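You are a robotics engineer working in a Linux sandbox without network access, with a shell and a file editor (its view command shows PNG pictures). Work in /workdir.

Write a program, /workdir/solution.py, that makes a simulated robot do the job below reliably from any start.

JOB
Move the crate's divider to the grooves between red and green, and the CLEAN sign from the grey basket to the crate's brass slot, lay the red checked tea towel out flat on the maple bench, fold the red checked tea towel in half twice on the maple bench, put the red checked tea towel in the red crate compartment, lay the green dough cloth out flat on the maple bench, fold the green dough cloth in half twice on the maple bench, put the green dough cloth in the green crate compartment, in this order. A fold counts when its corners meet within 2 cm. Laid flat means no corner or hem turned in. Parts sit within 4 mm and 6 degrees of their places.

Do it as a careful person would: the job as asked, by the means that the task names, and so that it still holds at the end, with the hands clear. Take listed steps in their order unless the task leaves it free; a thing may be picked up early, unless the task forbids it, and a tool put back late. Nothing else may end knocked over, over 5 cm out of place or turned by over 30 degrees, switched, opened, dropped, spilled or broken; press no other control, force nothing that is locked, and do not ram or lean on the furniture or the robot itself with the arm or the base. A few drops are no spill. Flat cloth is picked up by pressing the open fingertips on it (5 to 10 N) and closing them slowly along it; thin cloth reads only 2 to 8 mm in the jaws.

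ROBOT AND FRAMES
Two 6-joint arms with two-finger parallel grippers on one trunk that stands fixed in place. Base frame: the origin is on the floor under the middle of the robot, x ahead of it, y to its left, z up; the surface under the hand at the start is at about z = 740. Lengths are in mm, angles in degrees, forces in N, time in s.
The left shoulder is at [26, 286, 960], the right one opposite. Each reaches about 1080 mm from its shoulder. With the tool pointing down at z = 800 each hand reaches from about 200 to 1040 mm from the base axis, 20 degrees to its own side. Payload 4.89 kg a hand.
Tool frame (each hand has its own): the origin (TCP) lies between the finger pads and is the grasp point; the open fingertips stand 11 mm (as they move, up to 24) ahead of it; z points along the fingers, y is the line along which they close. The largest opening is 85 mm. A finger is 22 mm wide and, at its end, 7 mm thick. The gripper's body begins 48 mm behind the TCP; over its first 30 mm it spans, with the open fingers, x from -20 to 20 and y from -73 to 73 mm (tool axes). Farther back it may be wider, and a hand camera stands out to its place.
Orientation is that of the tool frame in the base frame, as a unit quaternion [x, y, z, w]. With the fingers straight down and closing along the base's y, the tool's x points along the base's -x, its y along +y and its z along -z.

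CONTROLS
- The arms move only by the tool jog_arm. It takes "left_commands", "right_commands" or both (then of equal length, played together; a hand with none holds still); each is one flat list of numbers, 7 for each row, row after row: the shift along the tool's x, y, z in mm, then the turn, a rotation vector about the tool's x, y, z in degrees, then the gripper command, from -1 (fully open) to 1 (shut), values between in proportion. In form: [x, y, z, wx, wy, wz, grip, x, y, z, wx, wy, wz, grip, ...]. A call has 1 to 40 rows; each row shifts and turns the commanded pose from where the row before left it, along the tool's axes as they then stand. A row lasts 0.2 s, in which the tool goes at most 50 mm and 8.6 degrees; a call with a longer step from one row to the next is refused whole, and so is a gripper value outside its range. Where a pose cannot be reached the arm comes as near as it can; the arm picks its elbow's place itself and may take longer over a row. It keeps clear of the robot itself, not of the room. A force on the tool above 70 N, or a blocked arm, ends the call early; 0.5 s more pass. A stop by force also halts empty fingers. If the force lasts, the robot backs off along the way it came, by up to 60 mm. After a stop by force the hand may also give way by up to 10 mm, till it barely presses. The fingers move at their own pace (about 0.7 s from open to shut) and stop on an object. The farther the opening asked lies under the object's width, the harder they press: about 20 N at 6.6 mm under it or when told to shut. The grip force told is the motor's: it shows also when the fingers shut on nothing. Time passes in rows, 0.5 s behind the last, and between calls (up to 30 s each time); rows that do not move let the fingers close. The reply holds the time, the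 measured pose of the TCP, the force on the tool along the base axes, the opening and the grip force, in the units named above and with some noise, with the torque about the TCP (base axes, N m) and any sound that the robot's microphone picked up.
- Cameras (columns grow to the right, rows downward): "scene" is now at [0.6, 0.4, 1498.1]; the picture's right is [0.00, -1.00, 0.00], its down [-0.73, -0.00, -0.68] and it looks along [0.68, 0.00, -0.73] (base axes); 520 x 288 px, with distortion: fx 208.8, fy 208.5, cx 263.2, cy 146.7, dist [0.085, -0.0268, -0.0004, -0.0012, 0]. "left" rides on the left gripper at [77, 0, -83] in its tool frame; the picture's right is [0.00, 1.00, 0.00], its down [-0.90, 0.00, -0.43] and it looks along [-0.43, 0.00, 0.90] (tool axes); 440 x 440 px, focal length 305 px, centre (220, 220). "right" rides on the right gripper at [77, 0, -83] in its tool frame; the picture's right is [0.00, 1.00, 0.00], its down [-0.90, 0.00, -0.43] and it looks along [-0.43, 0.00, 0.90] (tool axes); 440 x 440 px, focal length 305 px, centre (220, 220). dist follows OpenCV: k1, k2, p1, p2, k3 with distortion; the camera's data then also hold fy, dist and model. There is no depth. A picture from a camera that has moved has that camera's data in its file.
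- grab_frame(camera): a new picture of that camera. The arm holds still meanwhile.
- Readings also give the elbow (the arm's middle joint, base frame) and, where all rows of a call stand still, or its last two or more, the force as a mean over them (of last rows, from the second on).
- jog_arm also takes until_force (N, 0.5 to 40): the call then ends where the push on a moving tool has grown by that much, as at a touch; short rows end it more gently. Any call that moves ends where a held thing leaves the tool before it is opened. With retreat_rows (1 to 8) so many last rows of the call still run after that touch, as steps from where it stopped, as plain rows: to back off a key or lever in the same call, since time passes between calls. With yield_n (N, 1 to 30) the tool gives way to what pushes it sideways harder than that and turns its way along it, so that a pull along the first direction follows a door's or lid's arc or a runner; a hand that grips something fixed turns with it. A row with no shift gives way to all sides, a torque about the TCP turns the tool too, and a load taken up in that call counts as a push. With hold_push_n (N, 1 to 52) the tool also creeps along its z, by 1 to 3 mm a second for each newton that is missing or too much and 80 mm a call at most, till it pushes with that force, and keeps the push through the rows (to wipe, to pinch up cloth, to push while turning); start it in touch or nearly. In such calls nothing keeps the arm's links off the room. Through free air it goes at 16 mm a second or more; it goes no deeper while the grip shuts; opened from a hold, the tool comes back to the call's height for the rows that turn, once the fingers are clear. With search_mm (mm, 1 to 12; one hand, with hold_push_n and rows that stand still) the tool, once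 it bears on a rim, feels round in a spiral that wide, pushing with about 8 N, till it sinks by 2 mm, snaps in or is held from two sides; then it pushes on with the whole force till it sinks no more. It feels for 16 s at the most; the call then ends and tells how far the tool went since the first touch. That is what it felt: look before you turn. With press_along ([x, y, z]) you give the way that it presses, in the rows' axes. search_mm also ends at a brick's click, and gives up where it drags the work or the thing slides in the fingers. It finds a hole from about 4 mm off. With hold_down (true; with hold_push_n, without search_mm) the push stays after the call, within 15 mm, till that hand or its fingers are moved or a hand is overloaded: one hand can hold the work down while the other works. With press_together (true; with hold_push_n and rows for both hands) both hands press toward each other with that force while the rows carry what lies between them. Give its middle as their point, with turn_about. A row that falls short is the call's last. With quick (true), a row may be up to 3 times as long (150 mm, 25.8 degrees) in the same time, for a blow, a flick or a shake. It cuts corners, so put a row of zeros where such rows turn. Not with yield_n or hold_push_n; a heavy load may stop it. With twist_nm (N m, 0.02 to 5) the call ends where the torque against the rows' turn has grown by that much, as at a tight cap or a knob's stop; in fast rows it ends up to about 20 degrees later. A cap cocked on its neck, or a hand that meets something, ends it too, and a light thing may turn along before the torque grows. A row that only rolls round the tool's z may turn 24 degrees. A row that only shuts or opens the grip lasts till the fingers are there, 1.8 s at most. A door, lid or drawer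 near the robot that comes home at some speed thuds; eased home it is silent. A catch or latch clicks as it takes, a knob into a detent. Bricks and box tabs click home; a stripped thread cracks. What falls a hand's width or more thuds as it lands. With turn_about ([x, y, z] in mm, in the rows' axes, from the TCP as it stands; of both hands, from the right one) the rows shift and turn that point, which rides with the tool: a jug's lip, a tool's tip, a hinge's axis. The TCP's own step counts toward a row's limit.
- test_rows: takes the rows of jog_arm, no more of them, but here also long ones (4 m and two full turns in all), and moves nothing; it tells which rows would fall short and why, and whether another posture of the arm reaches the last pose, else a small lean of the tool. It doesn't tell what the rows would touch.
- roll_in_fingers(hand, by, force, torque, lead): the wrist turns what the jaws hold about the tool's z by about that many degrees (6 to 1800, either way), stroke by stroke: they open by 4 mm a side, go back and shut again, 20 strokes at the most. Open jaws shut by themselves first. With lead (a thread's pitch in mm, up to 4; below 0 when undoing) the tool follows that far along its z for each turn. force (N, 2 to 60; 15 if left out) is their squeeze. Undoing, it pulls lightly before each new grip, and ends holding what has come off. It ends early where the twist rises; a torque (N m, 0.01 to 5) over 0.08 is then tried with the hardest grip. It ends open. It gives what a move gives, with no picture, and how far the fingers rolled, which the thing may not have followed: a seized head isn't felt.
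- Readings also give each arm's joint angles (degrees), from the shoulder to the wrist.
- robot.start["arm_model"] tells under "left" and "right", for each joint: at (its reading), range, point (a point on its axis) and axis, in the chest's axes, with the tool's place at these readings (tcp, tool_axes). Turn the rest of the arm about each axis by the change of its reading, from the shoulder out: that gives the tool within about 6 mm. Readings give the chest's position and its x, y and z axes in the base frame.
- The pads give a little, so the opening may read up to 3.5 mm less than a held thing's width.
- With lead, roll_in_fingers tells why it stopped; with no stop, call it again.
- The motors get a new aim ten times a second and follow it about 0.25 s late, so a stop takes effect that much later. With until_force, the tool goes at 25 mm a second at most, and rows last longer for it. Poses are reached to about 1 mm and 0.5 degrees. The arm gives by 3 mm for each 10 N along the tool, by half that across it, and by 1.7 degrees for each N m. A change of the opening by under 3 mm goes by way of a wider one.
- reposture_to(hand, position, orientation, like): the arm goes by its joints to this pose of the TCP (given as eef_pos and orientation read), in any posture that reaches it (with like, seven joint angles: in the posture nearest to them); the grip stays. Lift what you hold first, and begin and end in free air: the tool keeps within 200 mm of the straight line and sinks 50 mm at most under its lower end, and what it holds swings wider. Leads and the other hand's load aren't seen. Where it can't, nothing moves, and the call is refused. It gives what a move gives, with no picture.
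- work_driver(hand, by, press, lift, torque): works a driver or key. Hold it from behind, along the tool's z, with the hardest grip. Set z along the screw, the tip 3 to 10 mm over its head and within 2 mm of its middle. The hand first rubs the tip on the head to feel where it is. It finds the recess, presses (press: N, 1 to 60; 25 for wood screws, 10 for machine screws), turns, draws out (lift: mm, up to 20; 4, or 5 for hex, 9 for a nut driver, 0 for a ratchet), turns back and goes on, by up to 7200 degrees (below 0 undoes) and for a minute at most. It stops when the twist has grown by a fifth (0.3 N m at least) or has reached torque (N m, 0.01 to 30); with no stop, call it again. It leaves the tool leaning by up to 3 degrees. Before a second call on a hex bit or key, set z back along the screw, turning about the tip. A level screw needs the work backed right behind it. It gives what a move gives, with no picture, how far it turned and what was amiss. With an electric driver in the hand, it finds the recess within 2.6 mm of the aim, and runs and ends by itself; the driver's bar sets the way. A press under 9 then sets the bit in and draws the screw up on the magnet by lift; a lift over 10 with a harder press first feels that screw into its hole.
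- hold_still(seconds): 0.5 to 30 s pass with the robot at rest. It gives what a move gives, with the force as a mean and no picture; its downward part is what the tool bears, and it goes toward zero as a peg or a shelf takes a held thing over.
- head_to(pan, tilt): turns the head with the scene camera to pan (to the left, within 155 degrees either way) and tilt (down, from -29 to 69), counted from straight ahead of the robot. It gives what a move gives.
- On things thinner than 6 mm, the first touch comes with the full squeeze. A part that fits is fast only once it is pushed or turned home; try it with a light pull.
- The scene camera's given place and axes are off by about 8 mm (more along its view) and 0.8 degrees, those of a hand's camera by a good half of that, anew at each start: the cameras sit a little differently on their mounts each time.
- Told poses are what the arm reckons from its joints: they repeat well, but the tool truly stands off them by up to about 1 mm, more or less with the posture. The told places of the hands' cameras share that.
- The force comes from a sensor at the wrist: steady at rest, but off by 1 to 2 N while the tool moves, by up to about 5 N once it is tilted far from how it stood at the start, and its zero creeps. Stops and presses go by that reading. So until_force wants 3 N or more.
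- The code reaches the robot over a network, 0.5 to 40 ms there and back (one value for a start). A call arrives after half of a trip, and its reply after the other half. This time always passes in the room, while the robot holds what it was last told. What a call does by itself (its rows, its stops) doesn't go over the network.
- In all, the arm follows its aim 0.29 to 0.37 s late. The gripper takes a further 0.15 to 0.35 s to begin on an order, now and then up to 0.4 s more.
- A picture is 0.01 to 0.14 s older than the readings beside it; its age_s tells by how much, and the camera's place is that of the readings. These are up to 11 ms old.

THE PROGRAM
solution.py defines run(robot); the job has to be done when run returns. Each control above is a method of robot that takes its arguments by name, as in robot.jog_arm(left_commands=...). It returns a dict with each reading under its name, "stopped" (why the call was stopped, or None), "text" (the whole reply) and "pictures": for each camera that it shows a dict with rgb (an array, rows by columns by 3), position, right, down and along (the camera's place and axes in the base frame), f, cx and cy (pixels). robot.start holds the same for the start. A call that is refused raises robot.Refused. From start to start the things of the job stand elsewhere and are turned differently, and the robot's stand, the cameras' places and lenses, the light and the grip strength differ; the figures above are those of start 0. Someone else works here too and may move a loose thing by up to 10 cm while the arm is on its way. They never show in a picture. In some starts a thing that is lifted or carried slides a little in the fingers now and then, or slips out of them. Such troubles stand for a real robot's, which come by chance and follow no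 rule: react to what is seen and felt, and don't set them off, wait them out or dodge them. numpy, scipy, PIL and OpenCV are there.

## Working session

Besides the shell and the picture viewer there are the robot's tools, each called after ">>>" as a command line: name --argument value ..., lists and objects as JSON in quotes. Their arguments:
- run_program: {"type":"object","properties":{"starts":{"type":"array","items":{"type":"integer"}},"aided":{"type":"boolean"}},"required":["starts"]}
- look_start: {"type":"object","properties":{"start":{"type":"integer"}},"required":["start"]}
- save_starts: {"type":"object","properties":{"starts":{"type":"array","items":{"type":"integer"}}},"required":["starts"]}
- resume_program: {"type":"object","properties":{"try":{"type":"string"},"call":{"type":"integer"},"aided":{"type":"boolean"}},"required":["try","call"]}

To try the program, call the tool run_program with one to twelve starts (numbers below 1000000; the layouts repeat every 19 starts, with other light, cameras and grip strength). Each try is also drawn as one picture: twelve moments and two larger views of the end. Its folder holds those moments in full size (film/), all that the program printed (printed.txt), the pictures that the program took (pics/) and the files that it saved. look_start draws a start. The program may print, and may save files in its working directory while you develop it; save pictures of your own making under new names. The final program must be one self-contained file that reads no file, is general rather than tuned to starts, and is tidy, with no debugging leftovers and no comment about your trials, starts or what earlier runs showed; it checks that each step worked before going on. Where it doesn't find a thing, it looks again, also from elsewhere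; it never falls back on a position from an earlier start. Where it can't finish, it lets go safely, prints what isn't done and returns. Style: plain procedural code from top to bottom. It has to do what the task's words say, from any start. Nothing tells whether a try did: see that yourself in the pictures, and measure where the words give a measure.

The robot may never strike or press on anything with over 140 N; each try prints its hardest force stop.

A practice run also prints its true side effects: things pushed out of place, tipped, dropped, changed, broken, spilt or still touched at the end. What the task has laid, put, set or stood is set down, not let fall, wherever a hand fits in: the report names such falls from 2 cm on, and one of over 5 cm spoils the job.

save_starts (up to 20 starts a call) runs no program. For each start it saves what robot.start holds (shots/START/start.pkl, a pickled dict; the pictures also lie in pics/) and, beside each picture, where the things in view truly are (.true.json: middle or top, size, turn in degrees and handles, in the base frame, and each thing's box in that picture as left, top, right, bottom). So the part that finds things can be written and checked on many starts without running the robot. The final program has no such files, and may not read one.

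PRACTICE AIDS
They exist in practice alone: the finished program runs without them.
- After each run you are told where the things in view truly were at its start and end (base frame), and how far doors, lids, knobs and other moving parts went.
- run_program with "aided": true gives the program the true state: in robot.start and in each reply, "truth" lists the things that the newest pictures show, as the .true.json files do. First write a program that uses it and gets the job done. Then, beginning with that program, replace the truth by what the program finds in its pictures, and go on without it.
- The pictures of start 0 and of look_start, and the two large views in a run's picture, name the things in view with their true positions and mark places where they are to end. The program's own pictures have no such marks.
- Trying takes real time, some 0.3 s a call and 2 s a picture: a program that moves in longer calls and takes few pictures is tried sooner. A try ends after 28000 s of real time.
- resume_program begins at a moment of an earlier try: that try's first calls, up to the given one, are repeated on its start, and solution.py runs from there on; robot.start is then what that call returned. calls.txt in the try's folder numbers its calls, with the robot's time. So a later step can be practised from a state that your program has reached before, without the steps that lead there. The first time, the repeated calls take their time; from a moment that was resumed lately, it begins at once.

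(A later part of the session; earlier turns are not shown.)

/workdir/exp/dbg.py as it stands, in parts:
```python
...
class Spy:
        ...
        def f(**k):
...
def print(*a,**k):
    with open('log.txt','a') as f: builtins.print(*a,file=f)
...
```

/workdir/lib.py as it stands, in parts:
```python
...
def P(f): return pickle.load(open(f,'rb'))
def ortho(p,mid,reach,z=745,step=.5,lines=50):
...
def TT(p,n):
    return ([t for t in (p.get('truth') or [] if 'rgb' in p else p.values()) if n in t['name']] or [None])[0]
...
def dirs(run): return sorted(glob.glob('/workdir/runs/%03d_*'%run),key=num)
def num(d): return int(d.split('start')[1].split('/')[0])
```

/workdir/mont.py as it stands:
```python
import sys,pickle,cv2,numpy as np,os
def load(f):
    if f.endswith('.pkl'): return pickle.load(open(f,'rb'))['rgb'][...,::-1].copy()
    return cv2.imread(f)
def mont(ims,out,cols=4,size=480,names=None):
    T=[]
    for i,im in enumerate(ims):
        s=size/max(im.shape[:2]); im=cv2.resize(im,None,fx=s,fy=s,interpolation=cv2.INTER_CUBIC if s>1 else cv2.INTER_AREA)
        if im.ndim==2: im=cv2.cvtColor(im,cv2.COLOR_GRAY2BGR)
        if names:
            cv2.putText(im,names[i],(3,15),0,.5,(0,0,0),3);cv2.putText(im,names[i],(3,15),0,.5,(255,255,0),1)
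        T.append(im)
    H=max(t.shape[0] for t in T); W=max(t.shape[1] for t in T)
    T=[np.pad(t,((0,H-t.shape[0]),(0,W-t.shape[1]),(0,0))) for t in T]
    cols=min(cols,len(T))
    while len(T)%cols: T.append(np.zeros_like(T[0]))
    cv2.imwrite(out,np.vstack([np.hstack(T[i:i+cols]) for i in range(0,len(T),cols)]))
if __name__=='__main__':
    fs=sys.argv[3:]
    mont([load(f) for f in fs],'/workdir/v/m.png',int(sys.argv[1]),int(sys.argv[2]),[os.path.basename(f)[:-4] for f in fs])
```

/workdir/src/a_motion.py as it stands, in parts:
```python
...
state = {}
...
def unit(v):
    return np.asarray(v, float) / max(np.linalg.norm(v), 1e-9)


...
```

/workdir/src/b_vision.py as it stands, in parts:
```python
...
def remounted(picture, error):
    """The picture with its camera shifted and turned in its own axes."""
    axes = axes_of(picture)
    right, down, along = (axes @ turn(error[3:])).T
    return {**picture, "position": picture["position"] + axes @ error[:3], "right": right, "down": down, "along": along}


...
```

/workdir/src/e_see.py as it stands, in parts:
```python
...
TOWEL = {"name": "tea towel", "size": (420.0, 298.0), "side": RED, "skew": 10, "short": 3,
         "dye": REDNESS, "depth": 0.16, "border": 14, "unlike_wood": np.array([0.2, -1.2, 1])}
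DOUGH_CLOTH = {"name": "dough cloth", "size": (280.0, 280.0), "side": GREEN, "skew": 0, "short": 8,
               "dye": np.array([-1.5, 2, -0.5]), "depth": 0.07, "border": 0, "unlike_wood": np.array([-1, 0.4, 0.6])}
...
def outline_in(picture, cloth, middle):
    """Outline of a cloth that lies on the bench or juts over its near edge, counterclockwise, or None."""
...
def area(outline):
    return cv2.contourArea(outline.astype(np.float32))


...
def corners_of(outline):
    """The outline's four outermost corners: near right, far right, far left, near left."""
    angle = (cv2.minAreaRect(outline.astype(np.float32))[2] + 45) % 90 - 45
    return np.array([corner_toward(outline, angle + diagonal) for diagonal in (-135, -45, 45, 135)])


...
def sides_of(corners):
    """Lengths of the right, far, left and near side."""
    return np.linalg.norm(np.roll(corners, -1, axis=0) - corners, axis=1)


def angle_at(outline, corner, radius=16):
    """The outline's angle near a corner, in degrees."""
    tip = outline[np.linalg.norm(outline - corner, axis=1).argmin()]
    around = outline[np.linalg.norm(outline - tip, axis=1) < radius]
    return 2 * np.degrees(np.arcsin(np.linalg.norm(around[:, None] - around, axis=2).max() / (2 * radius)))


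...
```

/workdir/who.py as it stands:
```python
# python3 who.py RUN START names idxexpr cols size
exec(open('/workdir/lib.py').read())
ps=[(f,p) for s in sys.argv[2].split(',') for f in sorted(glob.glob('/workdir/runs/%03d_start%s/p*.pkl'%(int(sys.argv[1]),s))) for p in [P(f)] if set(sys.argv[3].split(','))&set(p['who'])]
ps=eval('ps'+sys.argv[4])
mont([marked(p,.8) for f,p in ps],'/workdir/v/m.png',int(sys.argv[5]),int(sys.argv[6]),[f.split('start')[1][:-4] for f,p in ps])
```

View /workdir/v/m.png

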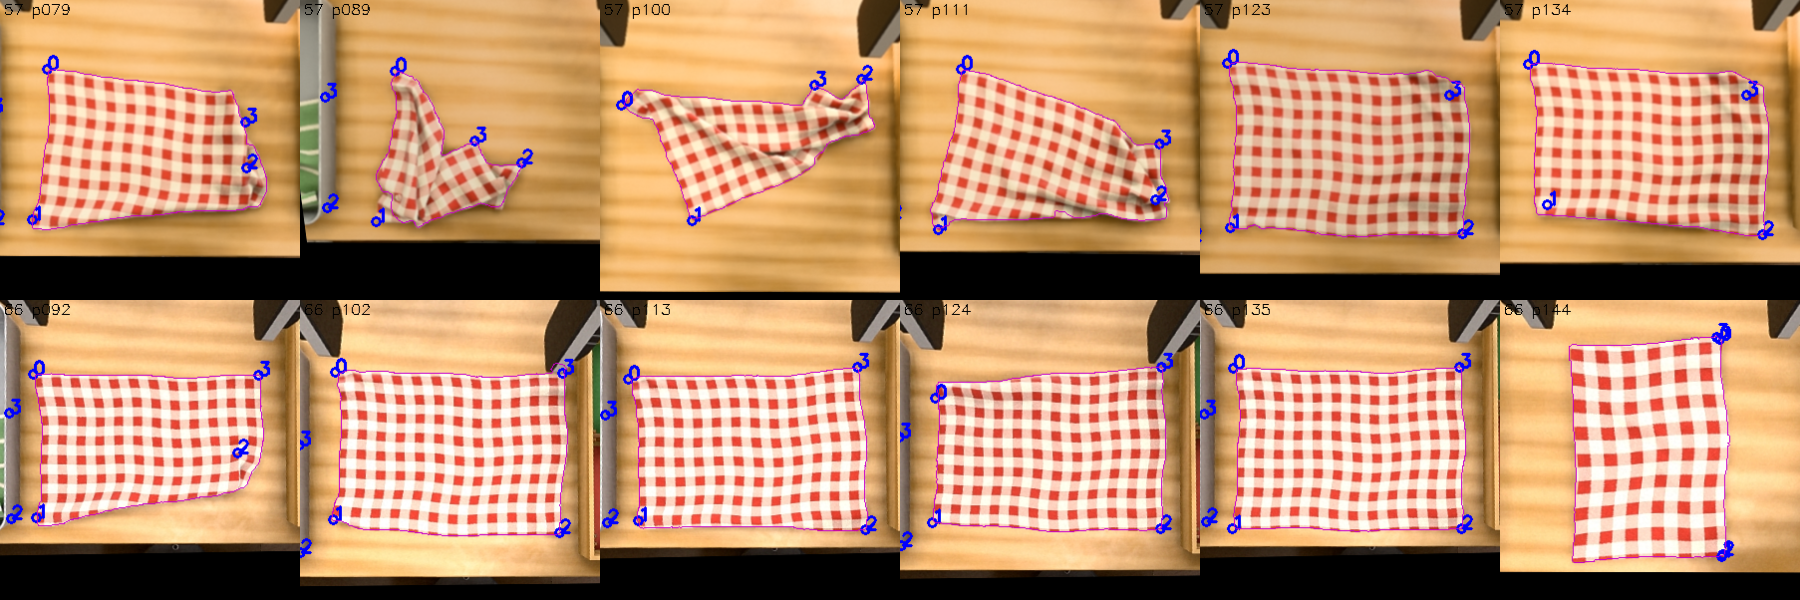

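```bash
cd /workdir && cat > jut.py <<'E'
exec(open('/workdir/lib.py').read())
import re
for run in map(int,sys.argv[1:]):
  for d in dirs(run):
    for l in open(d+'/log.txt'):
        m=re.match(r'  CL (\d+) (.*)',l)
        if not m: continue
        fs=[f for f in sorted(glob.glob(d+'/p*right.pkl')) if int(f[-13:-10])<=int(m[1])]
        p=[q for q in map(P,fs[-3:]) if 'see' in q['who']][-1]
        near=p['state']['bench'][0]
        t=[t for t in p['truth'] if 'own_corners' in t and np.array(t['own_corners'])[:,0].min()<near+5][0]
        c=np.array(t['own_corners'])-(near,0,740); c=c[c[:,0]<40]; c=c[np.argsort(c[:,2])]
        print(run,num(d),t['name'][:3],'near %.0f'%near,m[2],*['(%d,%d)'%(x[0],x[2]) for x in c])
E
python3 jut.py 45 50
```

```text
45 39 red near 385 [3.9, 2.3] (-14,-4) (-14,-3)
45 39 red near 385 [4.3] (-7,1) (-11,3) (-24,7) (-14,9)
45 39 gre near 385 [2.7, 3.9] (-24,-6) (-14,20)
45 39 gre near 385 [5.9] (-16,-2) (-25,-2) (-21,0) (-24,5)
45 40 red near 387 [3.2, 2.4] (-14,3) (-15,4)
45 40 red near 387 [5.2] (-9,1) (-14,4) (-21,7) (-12,8)
45 40 gre near 387 [3.2, 2.4] (-25,1) (-17,2)
45 40 gre near 387 [4.0] (-21,0) (0,1) (-6,2) (-23,5)
45 45 red near 436 [2.5, 2.5] (-20,2) (-20,4)
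45 45 red near 436 [4.8] (-16,-2) (-17,1) (-20,2) (-14,5)
45 45 gre near 436 [2.8, 2.8] (-23,-6) (-12,17)
45 45 gre near 436 [4.8] (-20,-1) (-9,1) (-18,2) (-23,5)
45 53 red near 486 [3.3, 2.3] (-15,6) (-18,9)
45 53 red near 486 [5.0] (-18,-3) (-17,-2) (-21,0) (-12,7)
45 53 gre near 486 [3.3, 2.6] (-24,-6) (-18,10)
45 53 gre near 486 [5.3] (-18,-7) (-24,-1) (-18,2) (-22,5)
45 54 red near 287 [3.5, 2.9] (-14,-1) (-17,0)
45 54 red near 287 [4.4] (-16,-2) (-17,0) (-19,1) (-14,7)
45 54 gre near 287 [2.4, 2.9] (-24,-6) (-14,18)
45 54 gre near 287 [5.5] (-7,1) (-17,3) (-11,4) (-14,6)
50 60 red near 338 [3.5, 3.2] (-11,4) (-20,9)
50 60 red near 338 [5.9] (-19,-2) (-23,0) (-16,1) (-18,5)
50 60 gre near 338 [12.7, 1.6] (-36,-21) (-24,5)
50 60 gre near 338 [6.5] (-33,-17) (-27,-10) (-11,4) (-7,7)
50 61 red near 386 [2.4, 2.8] (-22,-3) (-11,10)
50 61 red near 386 [12.2] (-22,-6) (-23,-3) (-19,0) (-14,6)
50 61 gre near 386 [3.8, 4.5] (-22,-8) (-12,7)
50 61 gre near 386 [13.6] (-16,-3) (-27,-2) (-22,7) (-23,22)
50 62 red near 335 [2.3, 2.3] (-23,-4) (-14,6)
50 62 red near 335 [7.2] (-24,-7) (-25,-2) (-22,0) (-16,6)
50 62 gre near 335 [3.6, 2.9] (-27,-6) (-15,16)
50 62 gre near 335 [14.4] (-17,-4) (-26,-4) (-23,-1) (-24,5)
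50 65 red near 337 [4.0, 3.2] (-16,0) (-23,2)
50 69 red near 286 [2.5, 2.5] (-16,2) (-22,3)
50 69 red near 286 [4.8] (-21,-3) (-21,1) (-21,3) (-15,7)
50 69 gre near 286 [2.8, 4.0] (-25,-6) (-21,4)
50 69 gre near 286 [11.5] (-24,-2) (-28,-2) (-16,-1) (-16,17)
50 75 red near 436 [2.5, 3.1] (-22,1) (-15,1)
50 75 red near 436 [4.3] (-19,-5) (-21,0) (-20,0) (-17,6)
50 75 gre near 436 [3.7, 4.3] (-27,-6) (-20,5)
50 75 gre near 436 [4.3] (-15,-1) (-26,-1) (-24,0) (-19,20)
```

```bash
cd /workdir && python3 who.py 50 65,66 corners_seen "[:]" 6 300
```

```text
Traceback (most recent call last):
  File "/workdir/who.py", line 5, in <module>
    mont([marked(p,.8) for f,p in ps],'/workdir/v/m.png',int(sys.argv[5]),int(sys.argv[6]),[f.split('start')[1][:-4] for f,p in ps])
    ~~~~^^^^^^^^^^^^^^^^^^^^^^^^^^^^^^^^^^^^^^^^^^^^^^^^^^^^^^^^^^^^^^^^^^^^^^^^^^^^^^^^^^^^^^^^^^^^^^^^^^^^^^^^^^^^^^^^^^^^^^^^^^^^
  File "/workdir/mont.py", line 13, in mont
    H=max(t.shape[0] for t in T); W=max(t.shape[1] for t in T)
ValueError: max() iterable argument is empty
```

View /workdir/v/m.png

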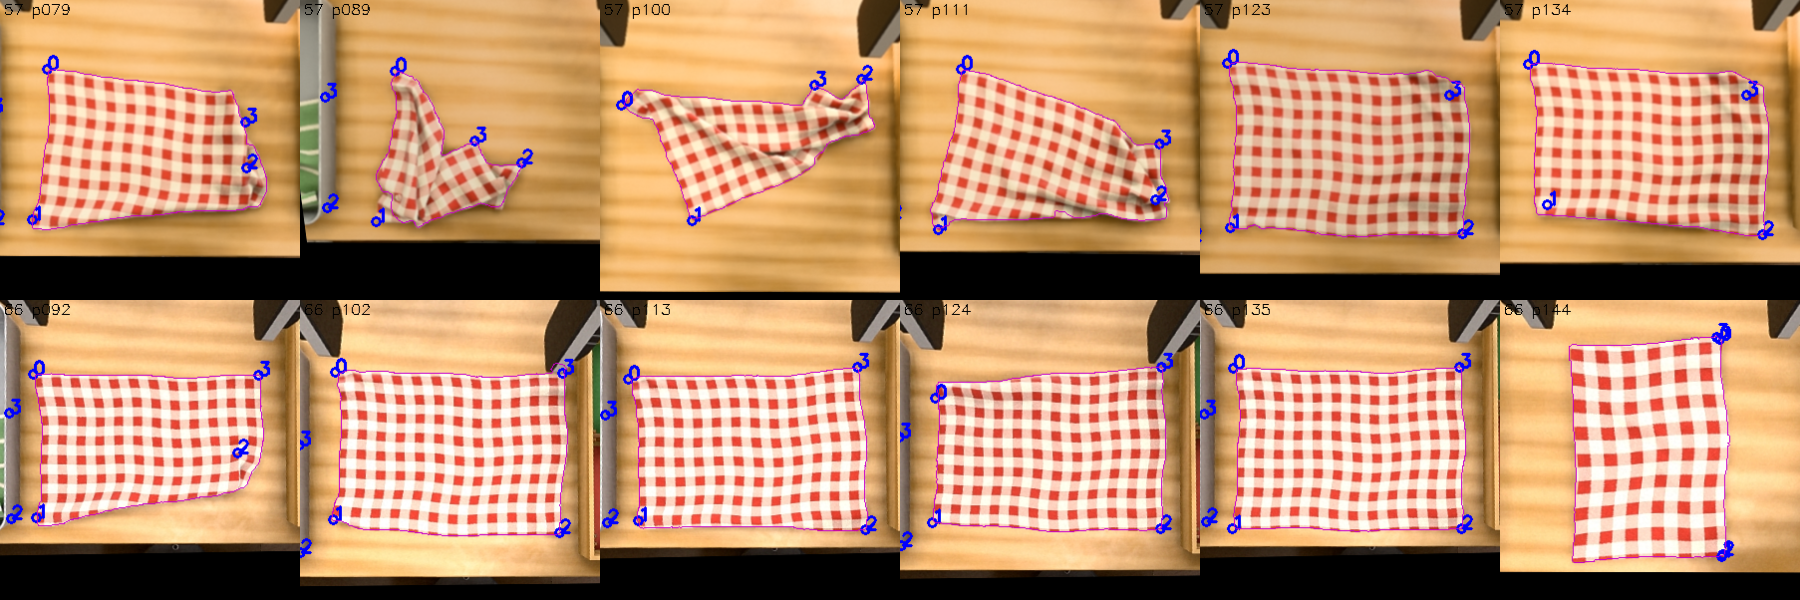

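```bash
cd /workdir && cat pv.py; ls runs/050_start65/p1[2-4]* runs/050_start66/p1[4-6]*; python3 pv.py 5 340 "runs/050_start65/p1[2-4]*right.pkl" "runs/050_start66/p1[4-6]*right.pkl"
```

```text
# python3 pv.py GLOB cols size
exec(open('/workdir/lib.py').read())
fs=[f for g in sys.argv[3:] for f in sorted(glob.glob(g))]
mont([marked(P(f),.8) for f in fs],'/workdir/v/m.png',int(sys.argv[1]),int(sys.argv[2]),[f.split('start')[1][:-4] for f in fs])
runs/050_start65/p125_right.pkl
runs/050_start65/p130_right.pkl
runs/050_start65/p135_right.pkl
runs/050_start65/p140_right.pkl
runs/050_start65/p146_right.pkl
runs/050_start65/p148_right.pkl
runs/050_start66/p144_right.pkl
runs/050_start66/p150_right.pkl
runs/050_start66/p156_right.pkl
runs/050_start66/p162_right.pkl
runs/050_start66/p168_right.pkl
```

View /workdir/v/m.png

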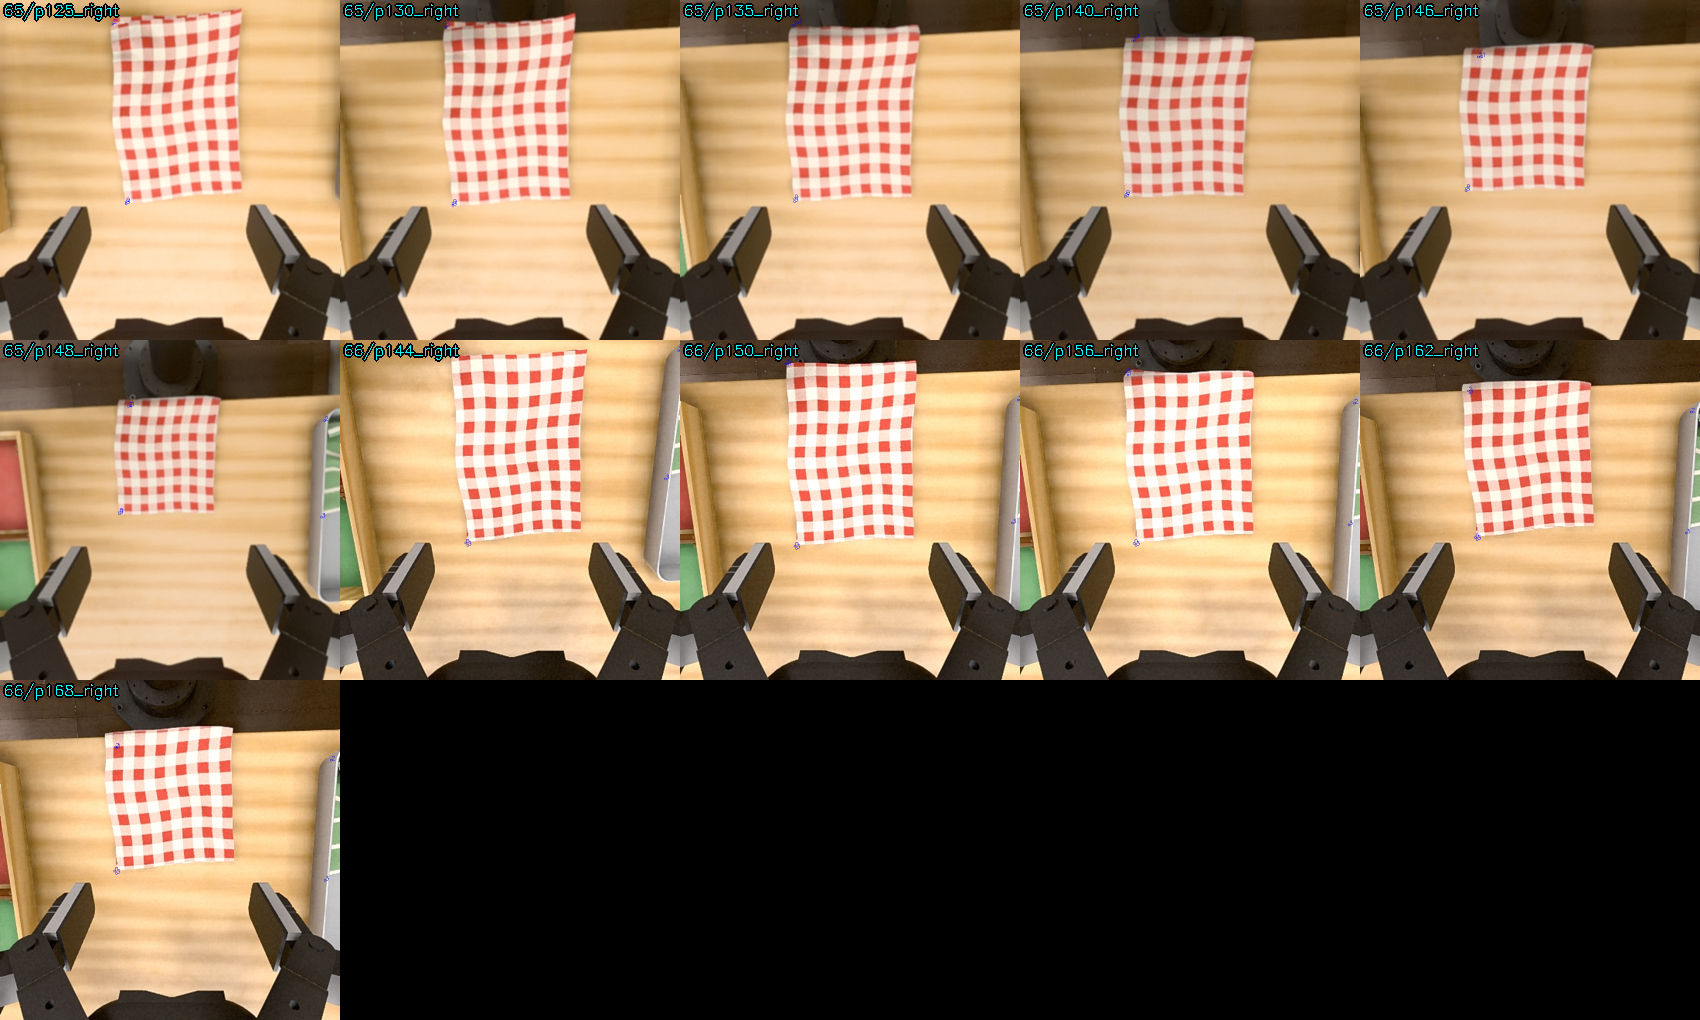

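```bash
cd /workdir && cat > ol.py <<'E'
# python3 ol.py cols size files
exec(open('/workdir/lib.py').read())
ims=[]; size=int(sys.argv[2])
for f in [f for g in sys.argv[3:] for f in sorted(glob.glob(g))]:
    p=P(f); state.update(p['state']); p=remounted(p,state['mounts']['right'])
    c,o=[(c,o) for c in (TOWEL,DOUGH_CLOTH) for o in [outline_in(p,c,state['cloth'])] if o is not None][0]
    m=(o.min(0)+o.max(0))/2; r=(o.max(0)-o.min(0)).max()/2+40
    im,px=ortho(p,m,r,744,2*r/size,0); q=corners_of(o)
    cv2.polylines(im,[np.array([px(x) for x in o])],True,(200,0,200),1)
    for x in q: cv2.circle(im,px(x),3,(0,255,0),-1)
    cv2.putText(im,f.split('start')[1][:-10],(3,14),0,.5,(0,0,0),1); ims.append(im)
    print(f,'near %.0f'%state['bench'][0],q.round().tolist(),sides_of(q))
mont(ims,'/workdir/v/m.png',int(sys.argv[1]),size)
E
python3 ol.py 4 420 runs/050_start65/p13[05]*right.pkl runs/050_start66/p15[06]*right.pkl
```

```text
runs/050_start65/p130_right.pkl near 337 [[326.0, -129.0], [612.0, -140.0], [611.0, 69.0], [309.0, 81.0]] [285.4 209.  302.3 210.5]
runs/050_start65/p135_right.pkl near 337 [[331.0, -133.0], [601.0, -148.0], [603.0, 61.0], [327.0, 74.0]] [270.6 208.7 276.5 207.1]
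runs/050_start66/p150_right.pkl near 435 [[419.0, -88.0], [711.0, -93.0], [707.0, 114.0], [422.0, 116.0]] [292.6 207.1 285.1 204.1]
runs/050_start66/p156_right.pkl near 435 [[432.0, -90.0], [702.0, -89.0], [694.0, 118.0], [438.0, 118.0]] [270.  207.1 256.5 208.6]
```

View /workdir/v/m.png

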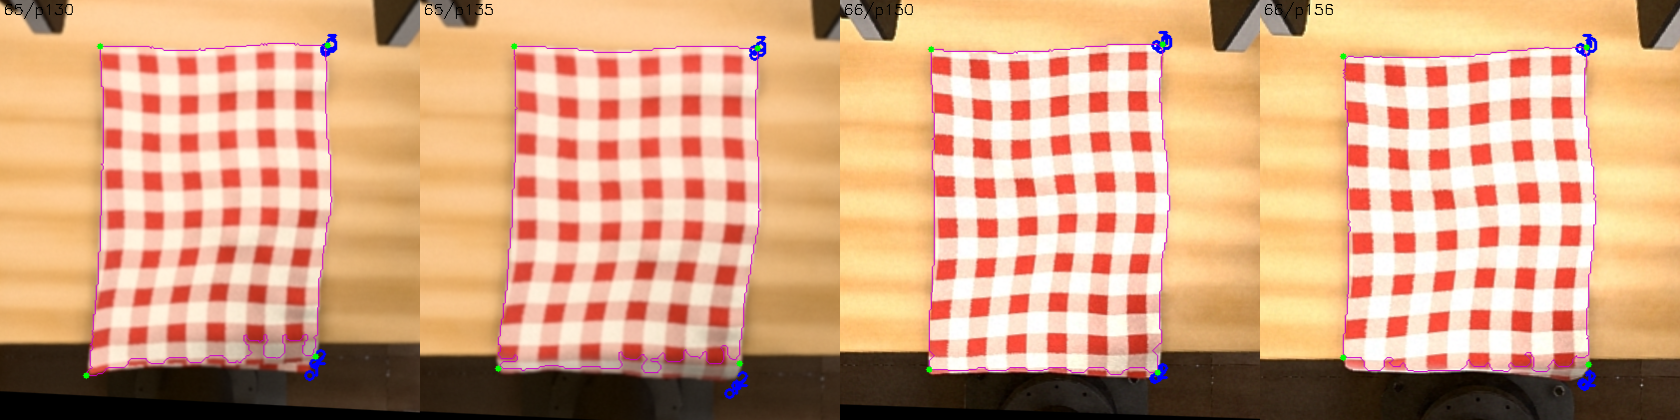

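```bash
cd /workdir
cat > f1.py <<'E'
exec(open('/workdir/lib.py').read())
import re
for run in map(int,sys.argv[1:]):
  for d in dirs(run):
    for l in open(d+'/log.txt'):
        m=re.match(r'== F1 (\w+) #(\d+)',l)
        if not m: continue
        fs=[f for f in sorted(glob.glob(d+'/p*right.pkl')) if int(f[-13:-10])<=int(m[2])]
        n={'tea':'towel','dou':'dough'}[m[1]]
        ts=[TT(q,n) for q in map(P,fs[-4:])]
        c0=np.array([t for t in ts if t and t['lies_open']>.9][-1]['own_corners']); c=np.array(ts[-1]['own_corners'])
        i=np.argsort(c0[:,0]); nn=sorted(i[:2],key=lambda k:c0[k,1]); f=sorted(i[2:],key=lambda k:c0[k,1]); o=[f[0],f[1],nn[1],nn[0]]
        a=c0[o]; b=c[o]; u=unit((a[0]+a[1]-a[2]-a[3])[:2])
        print(run,num(d),m[1],'pred far %.0f near %.0f'%((a[1]-a[0])[:2]@u,(a[2]-a[3])[:2]@u),'z',(a[:,2]-740).round().astype(int),'| far',(b[1]-b[0]).round(),'near',(b[2]-b[3]).round())
E
python3 f1.py 38 45 50 | sort -k3,3 -s
```

```text
38 0 dou pred far -6 near -7 z [1 2 8 1] | far [-4. 11. -1.] near [-5.  4. -4.]
38 1 dou pred far -12 near -13 z [1 2 1 7] | far [-7.  8. -1.] near [-9. -2. -5.]
38 2 dou pred far -6 near -18 z [ 1  2  1 16] | far [-2.  7. -1.] near [-13.   1. -14.]
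38 3 dou pred far -9 near -29 z [ 1  1  3 16] | far [-13.  10.  -2.] near [-28.  29. -14.]
38 7 dou pred far -12 near -17 z [ 1  1  1 13] | far [-7. 13. -1.] near [-11.   3. -13.]
38 11 dou pred far -8 near -7 z [ 1  1  3 10] | far [-4. 11.  0.] near [ -6.   2. -10.]
38 16 dou pred far -12 near -20 z [ 1  2  2 12] | far [-6.  8. -1.] near [-15.   2. -10.]
38 18 dou pred far -5 near -11 z [ 1  1  3 16] | far [-2. 12. -1.] near [-10.   5. -15.]
45 39 dou pred far -9 near -24 z [ 1  1  1 26] | far [-3. 10. -1.] near [-12.  -1. -20.]
45 40 dou pred far -3 near -9 z [1 1 5 1] | far [-2.  7. -1.] near [-7.  0. -1.]
45 45 dou pred far -12 near -19 z [ 1  2  1 14] | far [-5. 10. -1.] near [-13.   0. -13.]
45 53 dou pred far -6 near -10 z [1 7 1 9] | far [-2.  5. -1.] near [-8.  1. -9.]
45 54 dou pred far -10 near -19 z [ 1  1  1 12] | far [-3. 11. -1.] near [-12.   1. -13.]
50 60 dou pred far -9 near -16 z [1 1 4 8] | far [-19.   7.   0.] near [-22.  16.  -3.]
50 61 dou pred far -19 near -27 z [1 1 1 4] | far [-4. 12. -1.] near [-15.  -9.  -4.]
50 62 dou pred far -7 near -18 z [ 1  1  1 11] | far [-3. 10. -1.] near [-14.   1. -14.]
50 69 dou pred far -6 near -13 z [1 1 1 4] | far [-1.  9. -1.] near [-5.  4. -2.]
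50 75 dou pred far -14 near -11 z [1 3 1 7] | far [-9. 11. -1.] near [-9.  6. -4.]
38 0 tea pred far -2 near 0 z [3 1 1 1] | far [ 3.  8. -3.] near [ 0.  8. -2.]
38 1 tea pred far -2 near 1 z [2 1 1 1] | far [ 2.  5. -3.] near [ 0.  8. -2.]
38 2 tea pred far 12 near 8 z [1 1 1 1] | far [ 7.  1. -4.] near [0. 8. 0.]
38 3 tea pred far 5 near 6 z [1 1 1 2] | far [ 4.  1. -4.] near [ 1. 11.  1.]
38 7 tea pred far -3 near 2 z [2 1 1 2] | far [ 1.  8. -3.] near [ 0. 11. -3.]
38 11 tea pred far 4 near 7 z [2 3 1 1] | far [ 6.  3. -5.] near [ 7.  5. -1.]
38 16 tea pred far -2 near -0 z [3 1 1 1] | far [ 2.  4. -4.] near [-3.  9. -2.]
38 18 tea pred far 3 near 3 z [2 1 1 2] | far [ 6.  8. -2.] near [ 3.  8. -2.]
45 39 tea pred far 0 near 0 z [2 1 1 1] | far [ 4.  4. -3.] near [ 0. 10.  0.]
45 40 tea pred far 3 near 1 z [3 1 1 1] | far [ 3.  6. -4.] near [-1. 10.  2.]
45 44 tea pred far 17 near 12 z [1 1 2 1] | far [11. -3. -2.] near [ 2.  9. -2.]
45 45 tea pred far 3 near 4 z [3 1 1 3] | far [ 5.  1. -4.] near [ 0.  8. -2.]
45 53 tea pred far 2 near 4 z [2 1 1 8] | far [ 5.  3. -3.] near [ 3.  7. -3.]
45 54 tea pred far -3 near 1 z [2 1 1 1] | far [ 4.  1. -3.] near [ 2.  6. -2.]
50 60 tea pred far 2 near -2 z [3 1 1 6] | far [-5. -2. -3.] near [-8.  5.  6.]
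50 61 tea pred far -1 near -3 z [2 1 2 8] | far [-4.  0. -2.] near [-12.   6.  -9.]
50 62 tea pred far 1 near -1 z [2 1 1 1] | far [-3.  0. -2.] near [-9.  7. -5.]
50 65 tea pred far -2 near -3 z [2 1 1 1] | far [-3.  0. -2.] near [-11.   3.   5.]
50 65 tea pred far 14 near 18 z [3 1 1 3] | far [ 5. -2. -3.] near [ 6.  5. -4.]
50 66 tea pred far -1 near 0 z [3 1 1 1] | far [-3. -4. -4.] near [-3.  2. -1.]
50 69 tea pred far 2 near 2 z [1 1 1 1] | far [-1. -1. -2.] near [-5.  5.  1.]
50 75 tea pred far 4 near 4 z [2 1 1 1] | far [-3.  0. -3.] near [-7.  4.  1.]
```

```bash
cd /workdir && grep -h 'left the tool' runs/045_start*/log.txt runs/038_start*/log.txt | cut -c1-190 | head -20; sed -n 86,93p runs/050_start66/calls.txt; python3 - <<'E'
exec(open('/workdir/lib.py').read())
for f in ['050_start66/p102','050_start61/p165','050_start61/p176']:
    p=P('runs/%s_right.pkl'%f); state.update(p['state']); p=remounted(p,state['mounts']['right'])
    c,o=[(c,o) for c in (TOWEL,DOUGH_CLOTH) for o in [outline_in(p,c,state['cloth'])] if o is not None][0]
    q=corners_of(o); print(f,area(o)/np.prod(c['size']),sides_of(q),[round(angle_at(o,x)) for x in q],TT(p,c['name'])['own_corners'])
E
python3 ol.py 3 520 runs/050_start66/p102_right.pkl runs/050_start61/p165_right.pkl runs/050_start61/p176_right.pkl
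```

```text
  #131 jog 4r 4s t=310 l [590.8, 411.2, 819.2] F[-0.8, 0.5, 0.6] o0.0 g29.6 r [604.2, 256.0, 818.0] F[-0.3, -0.4, 0.4] o2.0 g37.2 stopped in row 4 (left hand): the held thing left the tool; 
  #35 jog 8r 1s t=52 r [405.5, -433.8, 855.6] F[0.6, 0.6, 0.5] o0.0 g28.3 stopped in row 2 (right hand): the held thing left the tool; the comma 
  #86 jog 17r 2s t=180 l [502.0, 174.3, 771.0] F[-1.4, -0.7, 0.0] o60.0 g0.2 r [502.2, -211.7, 769.2] F[-1.6, -0.4, 1.3] o60.0 g0.0 stopped in row 3 (right hand): the held thing left the too
  #145 jog 17r 17s t=363 l [716.1, 75.1, 766.1] F[1.0, 0.3, 0.8] o6.0 g0.4 r [692.5, -162.2, 765.3] F[0.4, 0.5, 1.2] o6.0 g0.6 stopped in row 13 (left hand): the held thing left the tool; th
  #72 jog 17r 2s t=149 l [552.4, 106.4, 774.9] F[0.1, 0.6, -0.2] o60.4 g0.0 r [554.0, -295.5, 769.4] F[-0.4, -0.7, -1.5] o59.7 g0.1 stopped in row 3 (right hand): the held thing left the too
  #121 jog 4r 3s t=298 l [699.5, 338.0, 802.2] F[1.0, 0.9, 1.5] o2.3 g28.6 r [710.6, 182.0, 801.5] F[0.3, -0.2, -0.1] o0.0 g21.8 stopped in row 4 (right hand): the held thing left the tool; 
  #54 jog 17r 3s t=139 l [730.1, 153.0, 789.6] F[-1.4, 0.8, -0.2] o73.2 g0.0 r [729.5, -250.3, 790.0] F[-0.2, -0.4, 0.6] o75.6 g0.2 stopped in row 3 (left hand): the held thing left the tool
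  #73 jog 8r 2s t=194 r [588.1, -115.6, 767.9] F[0.2, 0.0, -0.8] o29.2 g0.1 stopped in row 2 (right hand): the held thing left the tool; the comma 
  #98 jog 4r 3s t=266 l [598.4, 410.8, 816.6] F[0.8, 0.1, -0.9] o2.4 g20.3 r [607.7, 250.2, 815.3] F[0.1, -0.2, 0.0] o0.0 g14.8 stopped in row 4 (right hand): the held thing left the tool; t
  #118 jog 17r 2s t=355 l [722.4, 86.5, 778.0] F[0.0, 1.3, -0.8] o75.2 g0.0 r [720.2, -183.5, 778.1] F[0.0, -0.4, -1.4] o60.8 g0.0 stopped in row 3 (right hand): the held thing left the tool
  #134 jog 19r 10s t=404 r [589.0, -47.7, 764.3] F[0.1, -0.7, -0.8] o54.8 g1.9 stopped in row 14 (right hand): the held thing left the tool; the comm 
  #39 jog 16r 2s t=83 l [449.5, 222.4, 796.4] F[-1.1, -0.8, 1.4] o60.0 g0.0 r [449.9, -181.6, 791.1] F[-0.3, 0.0, 0.9] o74.1 g0.0 stopped in row 3 (right hand): the held thing left the tool;
  #48 jog 17r 2s t=119 l [730.4, 224.1, 776.5] F[0.6, 0.0, -3.1] o59.3 g0.1 r [731.2, -181.4, 776.0] F[1.7, -0.2, -3.5] o75.2 g0.1 stopped in row 3 (left hand): the held thing left the tool;
  #101 jog 17r 2s t=301 l [724.1, 153.9, 786.8] F[1.2, 1.5, -3.7] o58.9 g0.0 r [725.1, -112.6, 788.1] F[2.0, -1.1, -3.5] o60.8 g0.6 stopped in row 3 (left hand): the held thing left the tool
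  #65 jog 8r 3s t=171 r [584.8, -91.3, 768.4] F[-0.3, 0.4, -0.3] o30.0 g0.1 stopped in row 2 (right hand): the held thing left the tool; the comma 
  #119 jog 8r 3s t=344 r [583.3, -22.7, 766.8] F[-0.5, 0.6, 0.1] o29.2 g0.2 stopped in row 2 (right hand): the held thing left the tool; the comma 
  #47 jog 17r 2s t=114 l [768.3, 146.5, 779.5] F[1.0, 0.9, -1.0] o60.0 g0.0 r [767.2, -264.6, 776.8] F[0.9, 0.3, -2.2] o60.0 g0.1 stopped in row 3 (right hand): the held thing left the tool;
  #66 jog 8r 2s t=175 r [624.9, -125.3, 768.5] F[0.0, 0.4, 0.2] o30.5 g0.0 stopped in row 2 (right hand): the held thing left the tool; the comma 
  #102 jog 17r 2s t=301 l [760.7, 76.3, 781.4] F[0.2, 1.1, -0.2] o59.5 g0.0 r [758.6, -195.8, 777.2] F[1.1, 0.6, -1.2] o60.0 g0.0 stopped in row 3 (right hand): the held thing left the tool;
  #119 jog 8r 3s t=353 r [623.3, -56.7, 767.5] F[0.0, 0.0, -0.4] o30.0 g0.0 stopped in row 2 (right hand): the held thing left the tool; the comma 
86 171.1 s jog_arm
87 175.8 s jog_arm
88 177.7 s jog_arm
89 183.2 s jog_arm
90 184.2 s jog_arm
91 188.6 s jog_arm
92 188.7 s grab_frame
93 192.7 s jog_arm
050_start66/p102 0.9605914429615923 [313.8 418.9 274.8 420.7] [94, 96, 112, 94] [[810.0, 213.0, 741.0], [541.0, 216.0, 742.0], [516.0, -198.0, 741.0], [808.0, -204.0, 742.0]]
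050_start61/p165 0.91941499092797 [262.6 274.5 273.1 276.3] [85, 88, 88, 83] [[486.0, 176.0, 743.0], [762.0, 168.0, 741.0], [763.0, -109.0, 741.0], [500.0, -96.0, 759.0]]
050_start61/p176 0.9165881406718287 [262.6 270.7 270.7 280.1] [131, 94, 94, 88] [[445.0, 173.0, 741.0], [718.0, 159.0, 741.0], [723.0, -114.0, 741.0], [456.0, -91.0, 742.0]]
runs/050_start66/p102_right.pkl near 435 [[514.0, -201.0], [828.0, -211.0], [812.0, 208.0], [538.0, 219.0]] [313.8 418.9 274.8 420.7]
runs/050_start61/p165_right.pkl near 386 [[498.0, -102.0], [760.0, -108.0], [759.0, 167.0], [486.0, 174.0]] [262.6 274.5 273.1 276.3]
runs/050_start61/p176_right.pkl near 386 [[458.0, -110.0], [721.0, -112.0], [715.0, 158.0], [445.0, 170.0]] [262.6 270.7 270.7 280.1]
```

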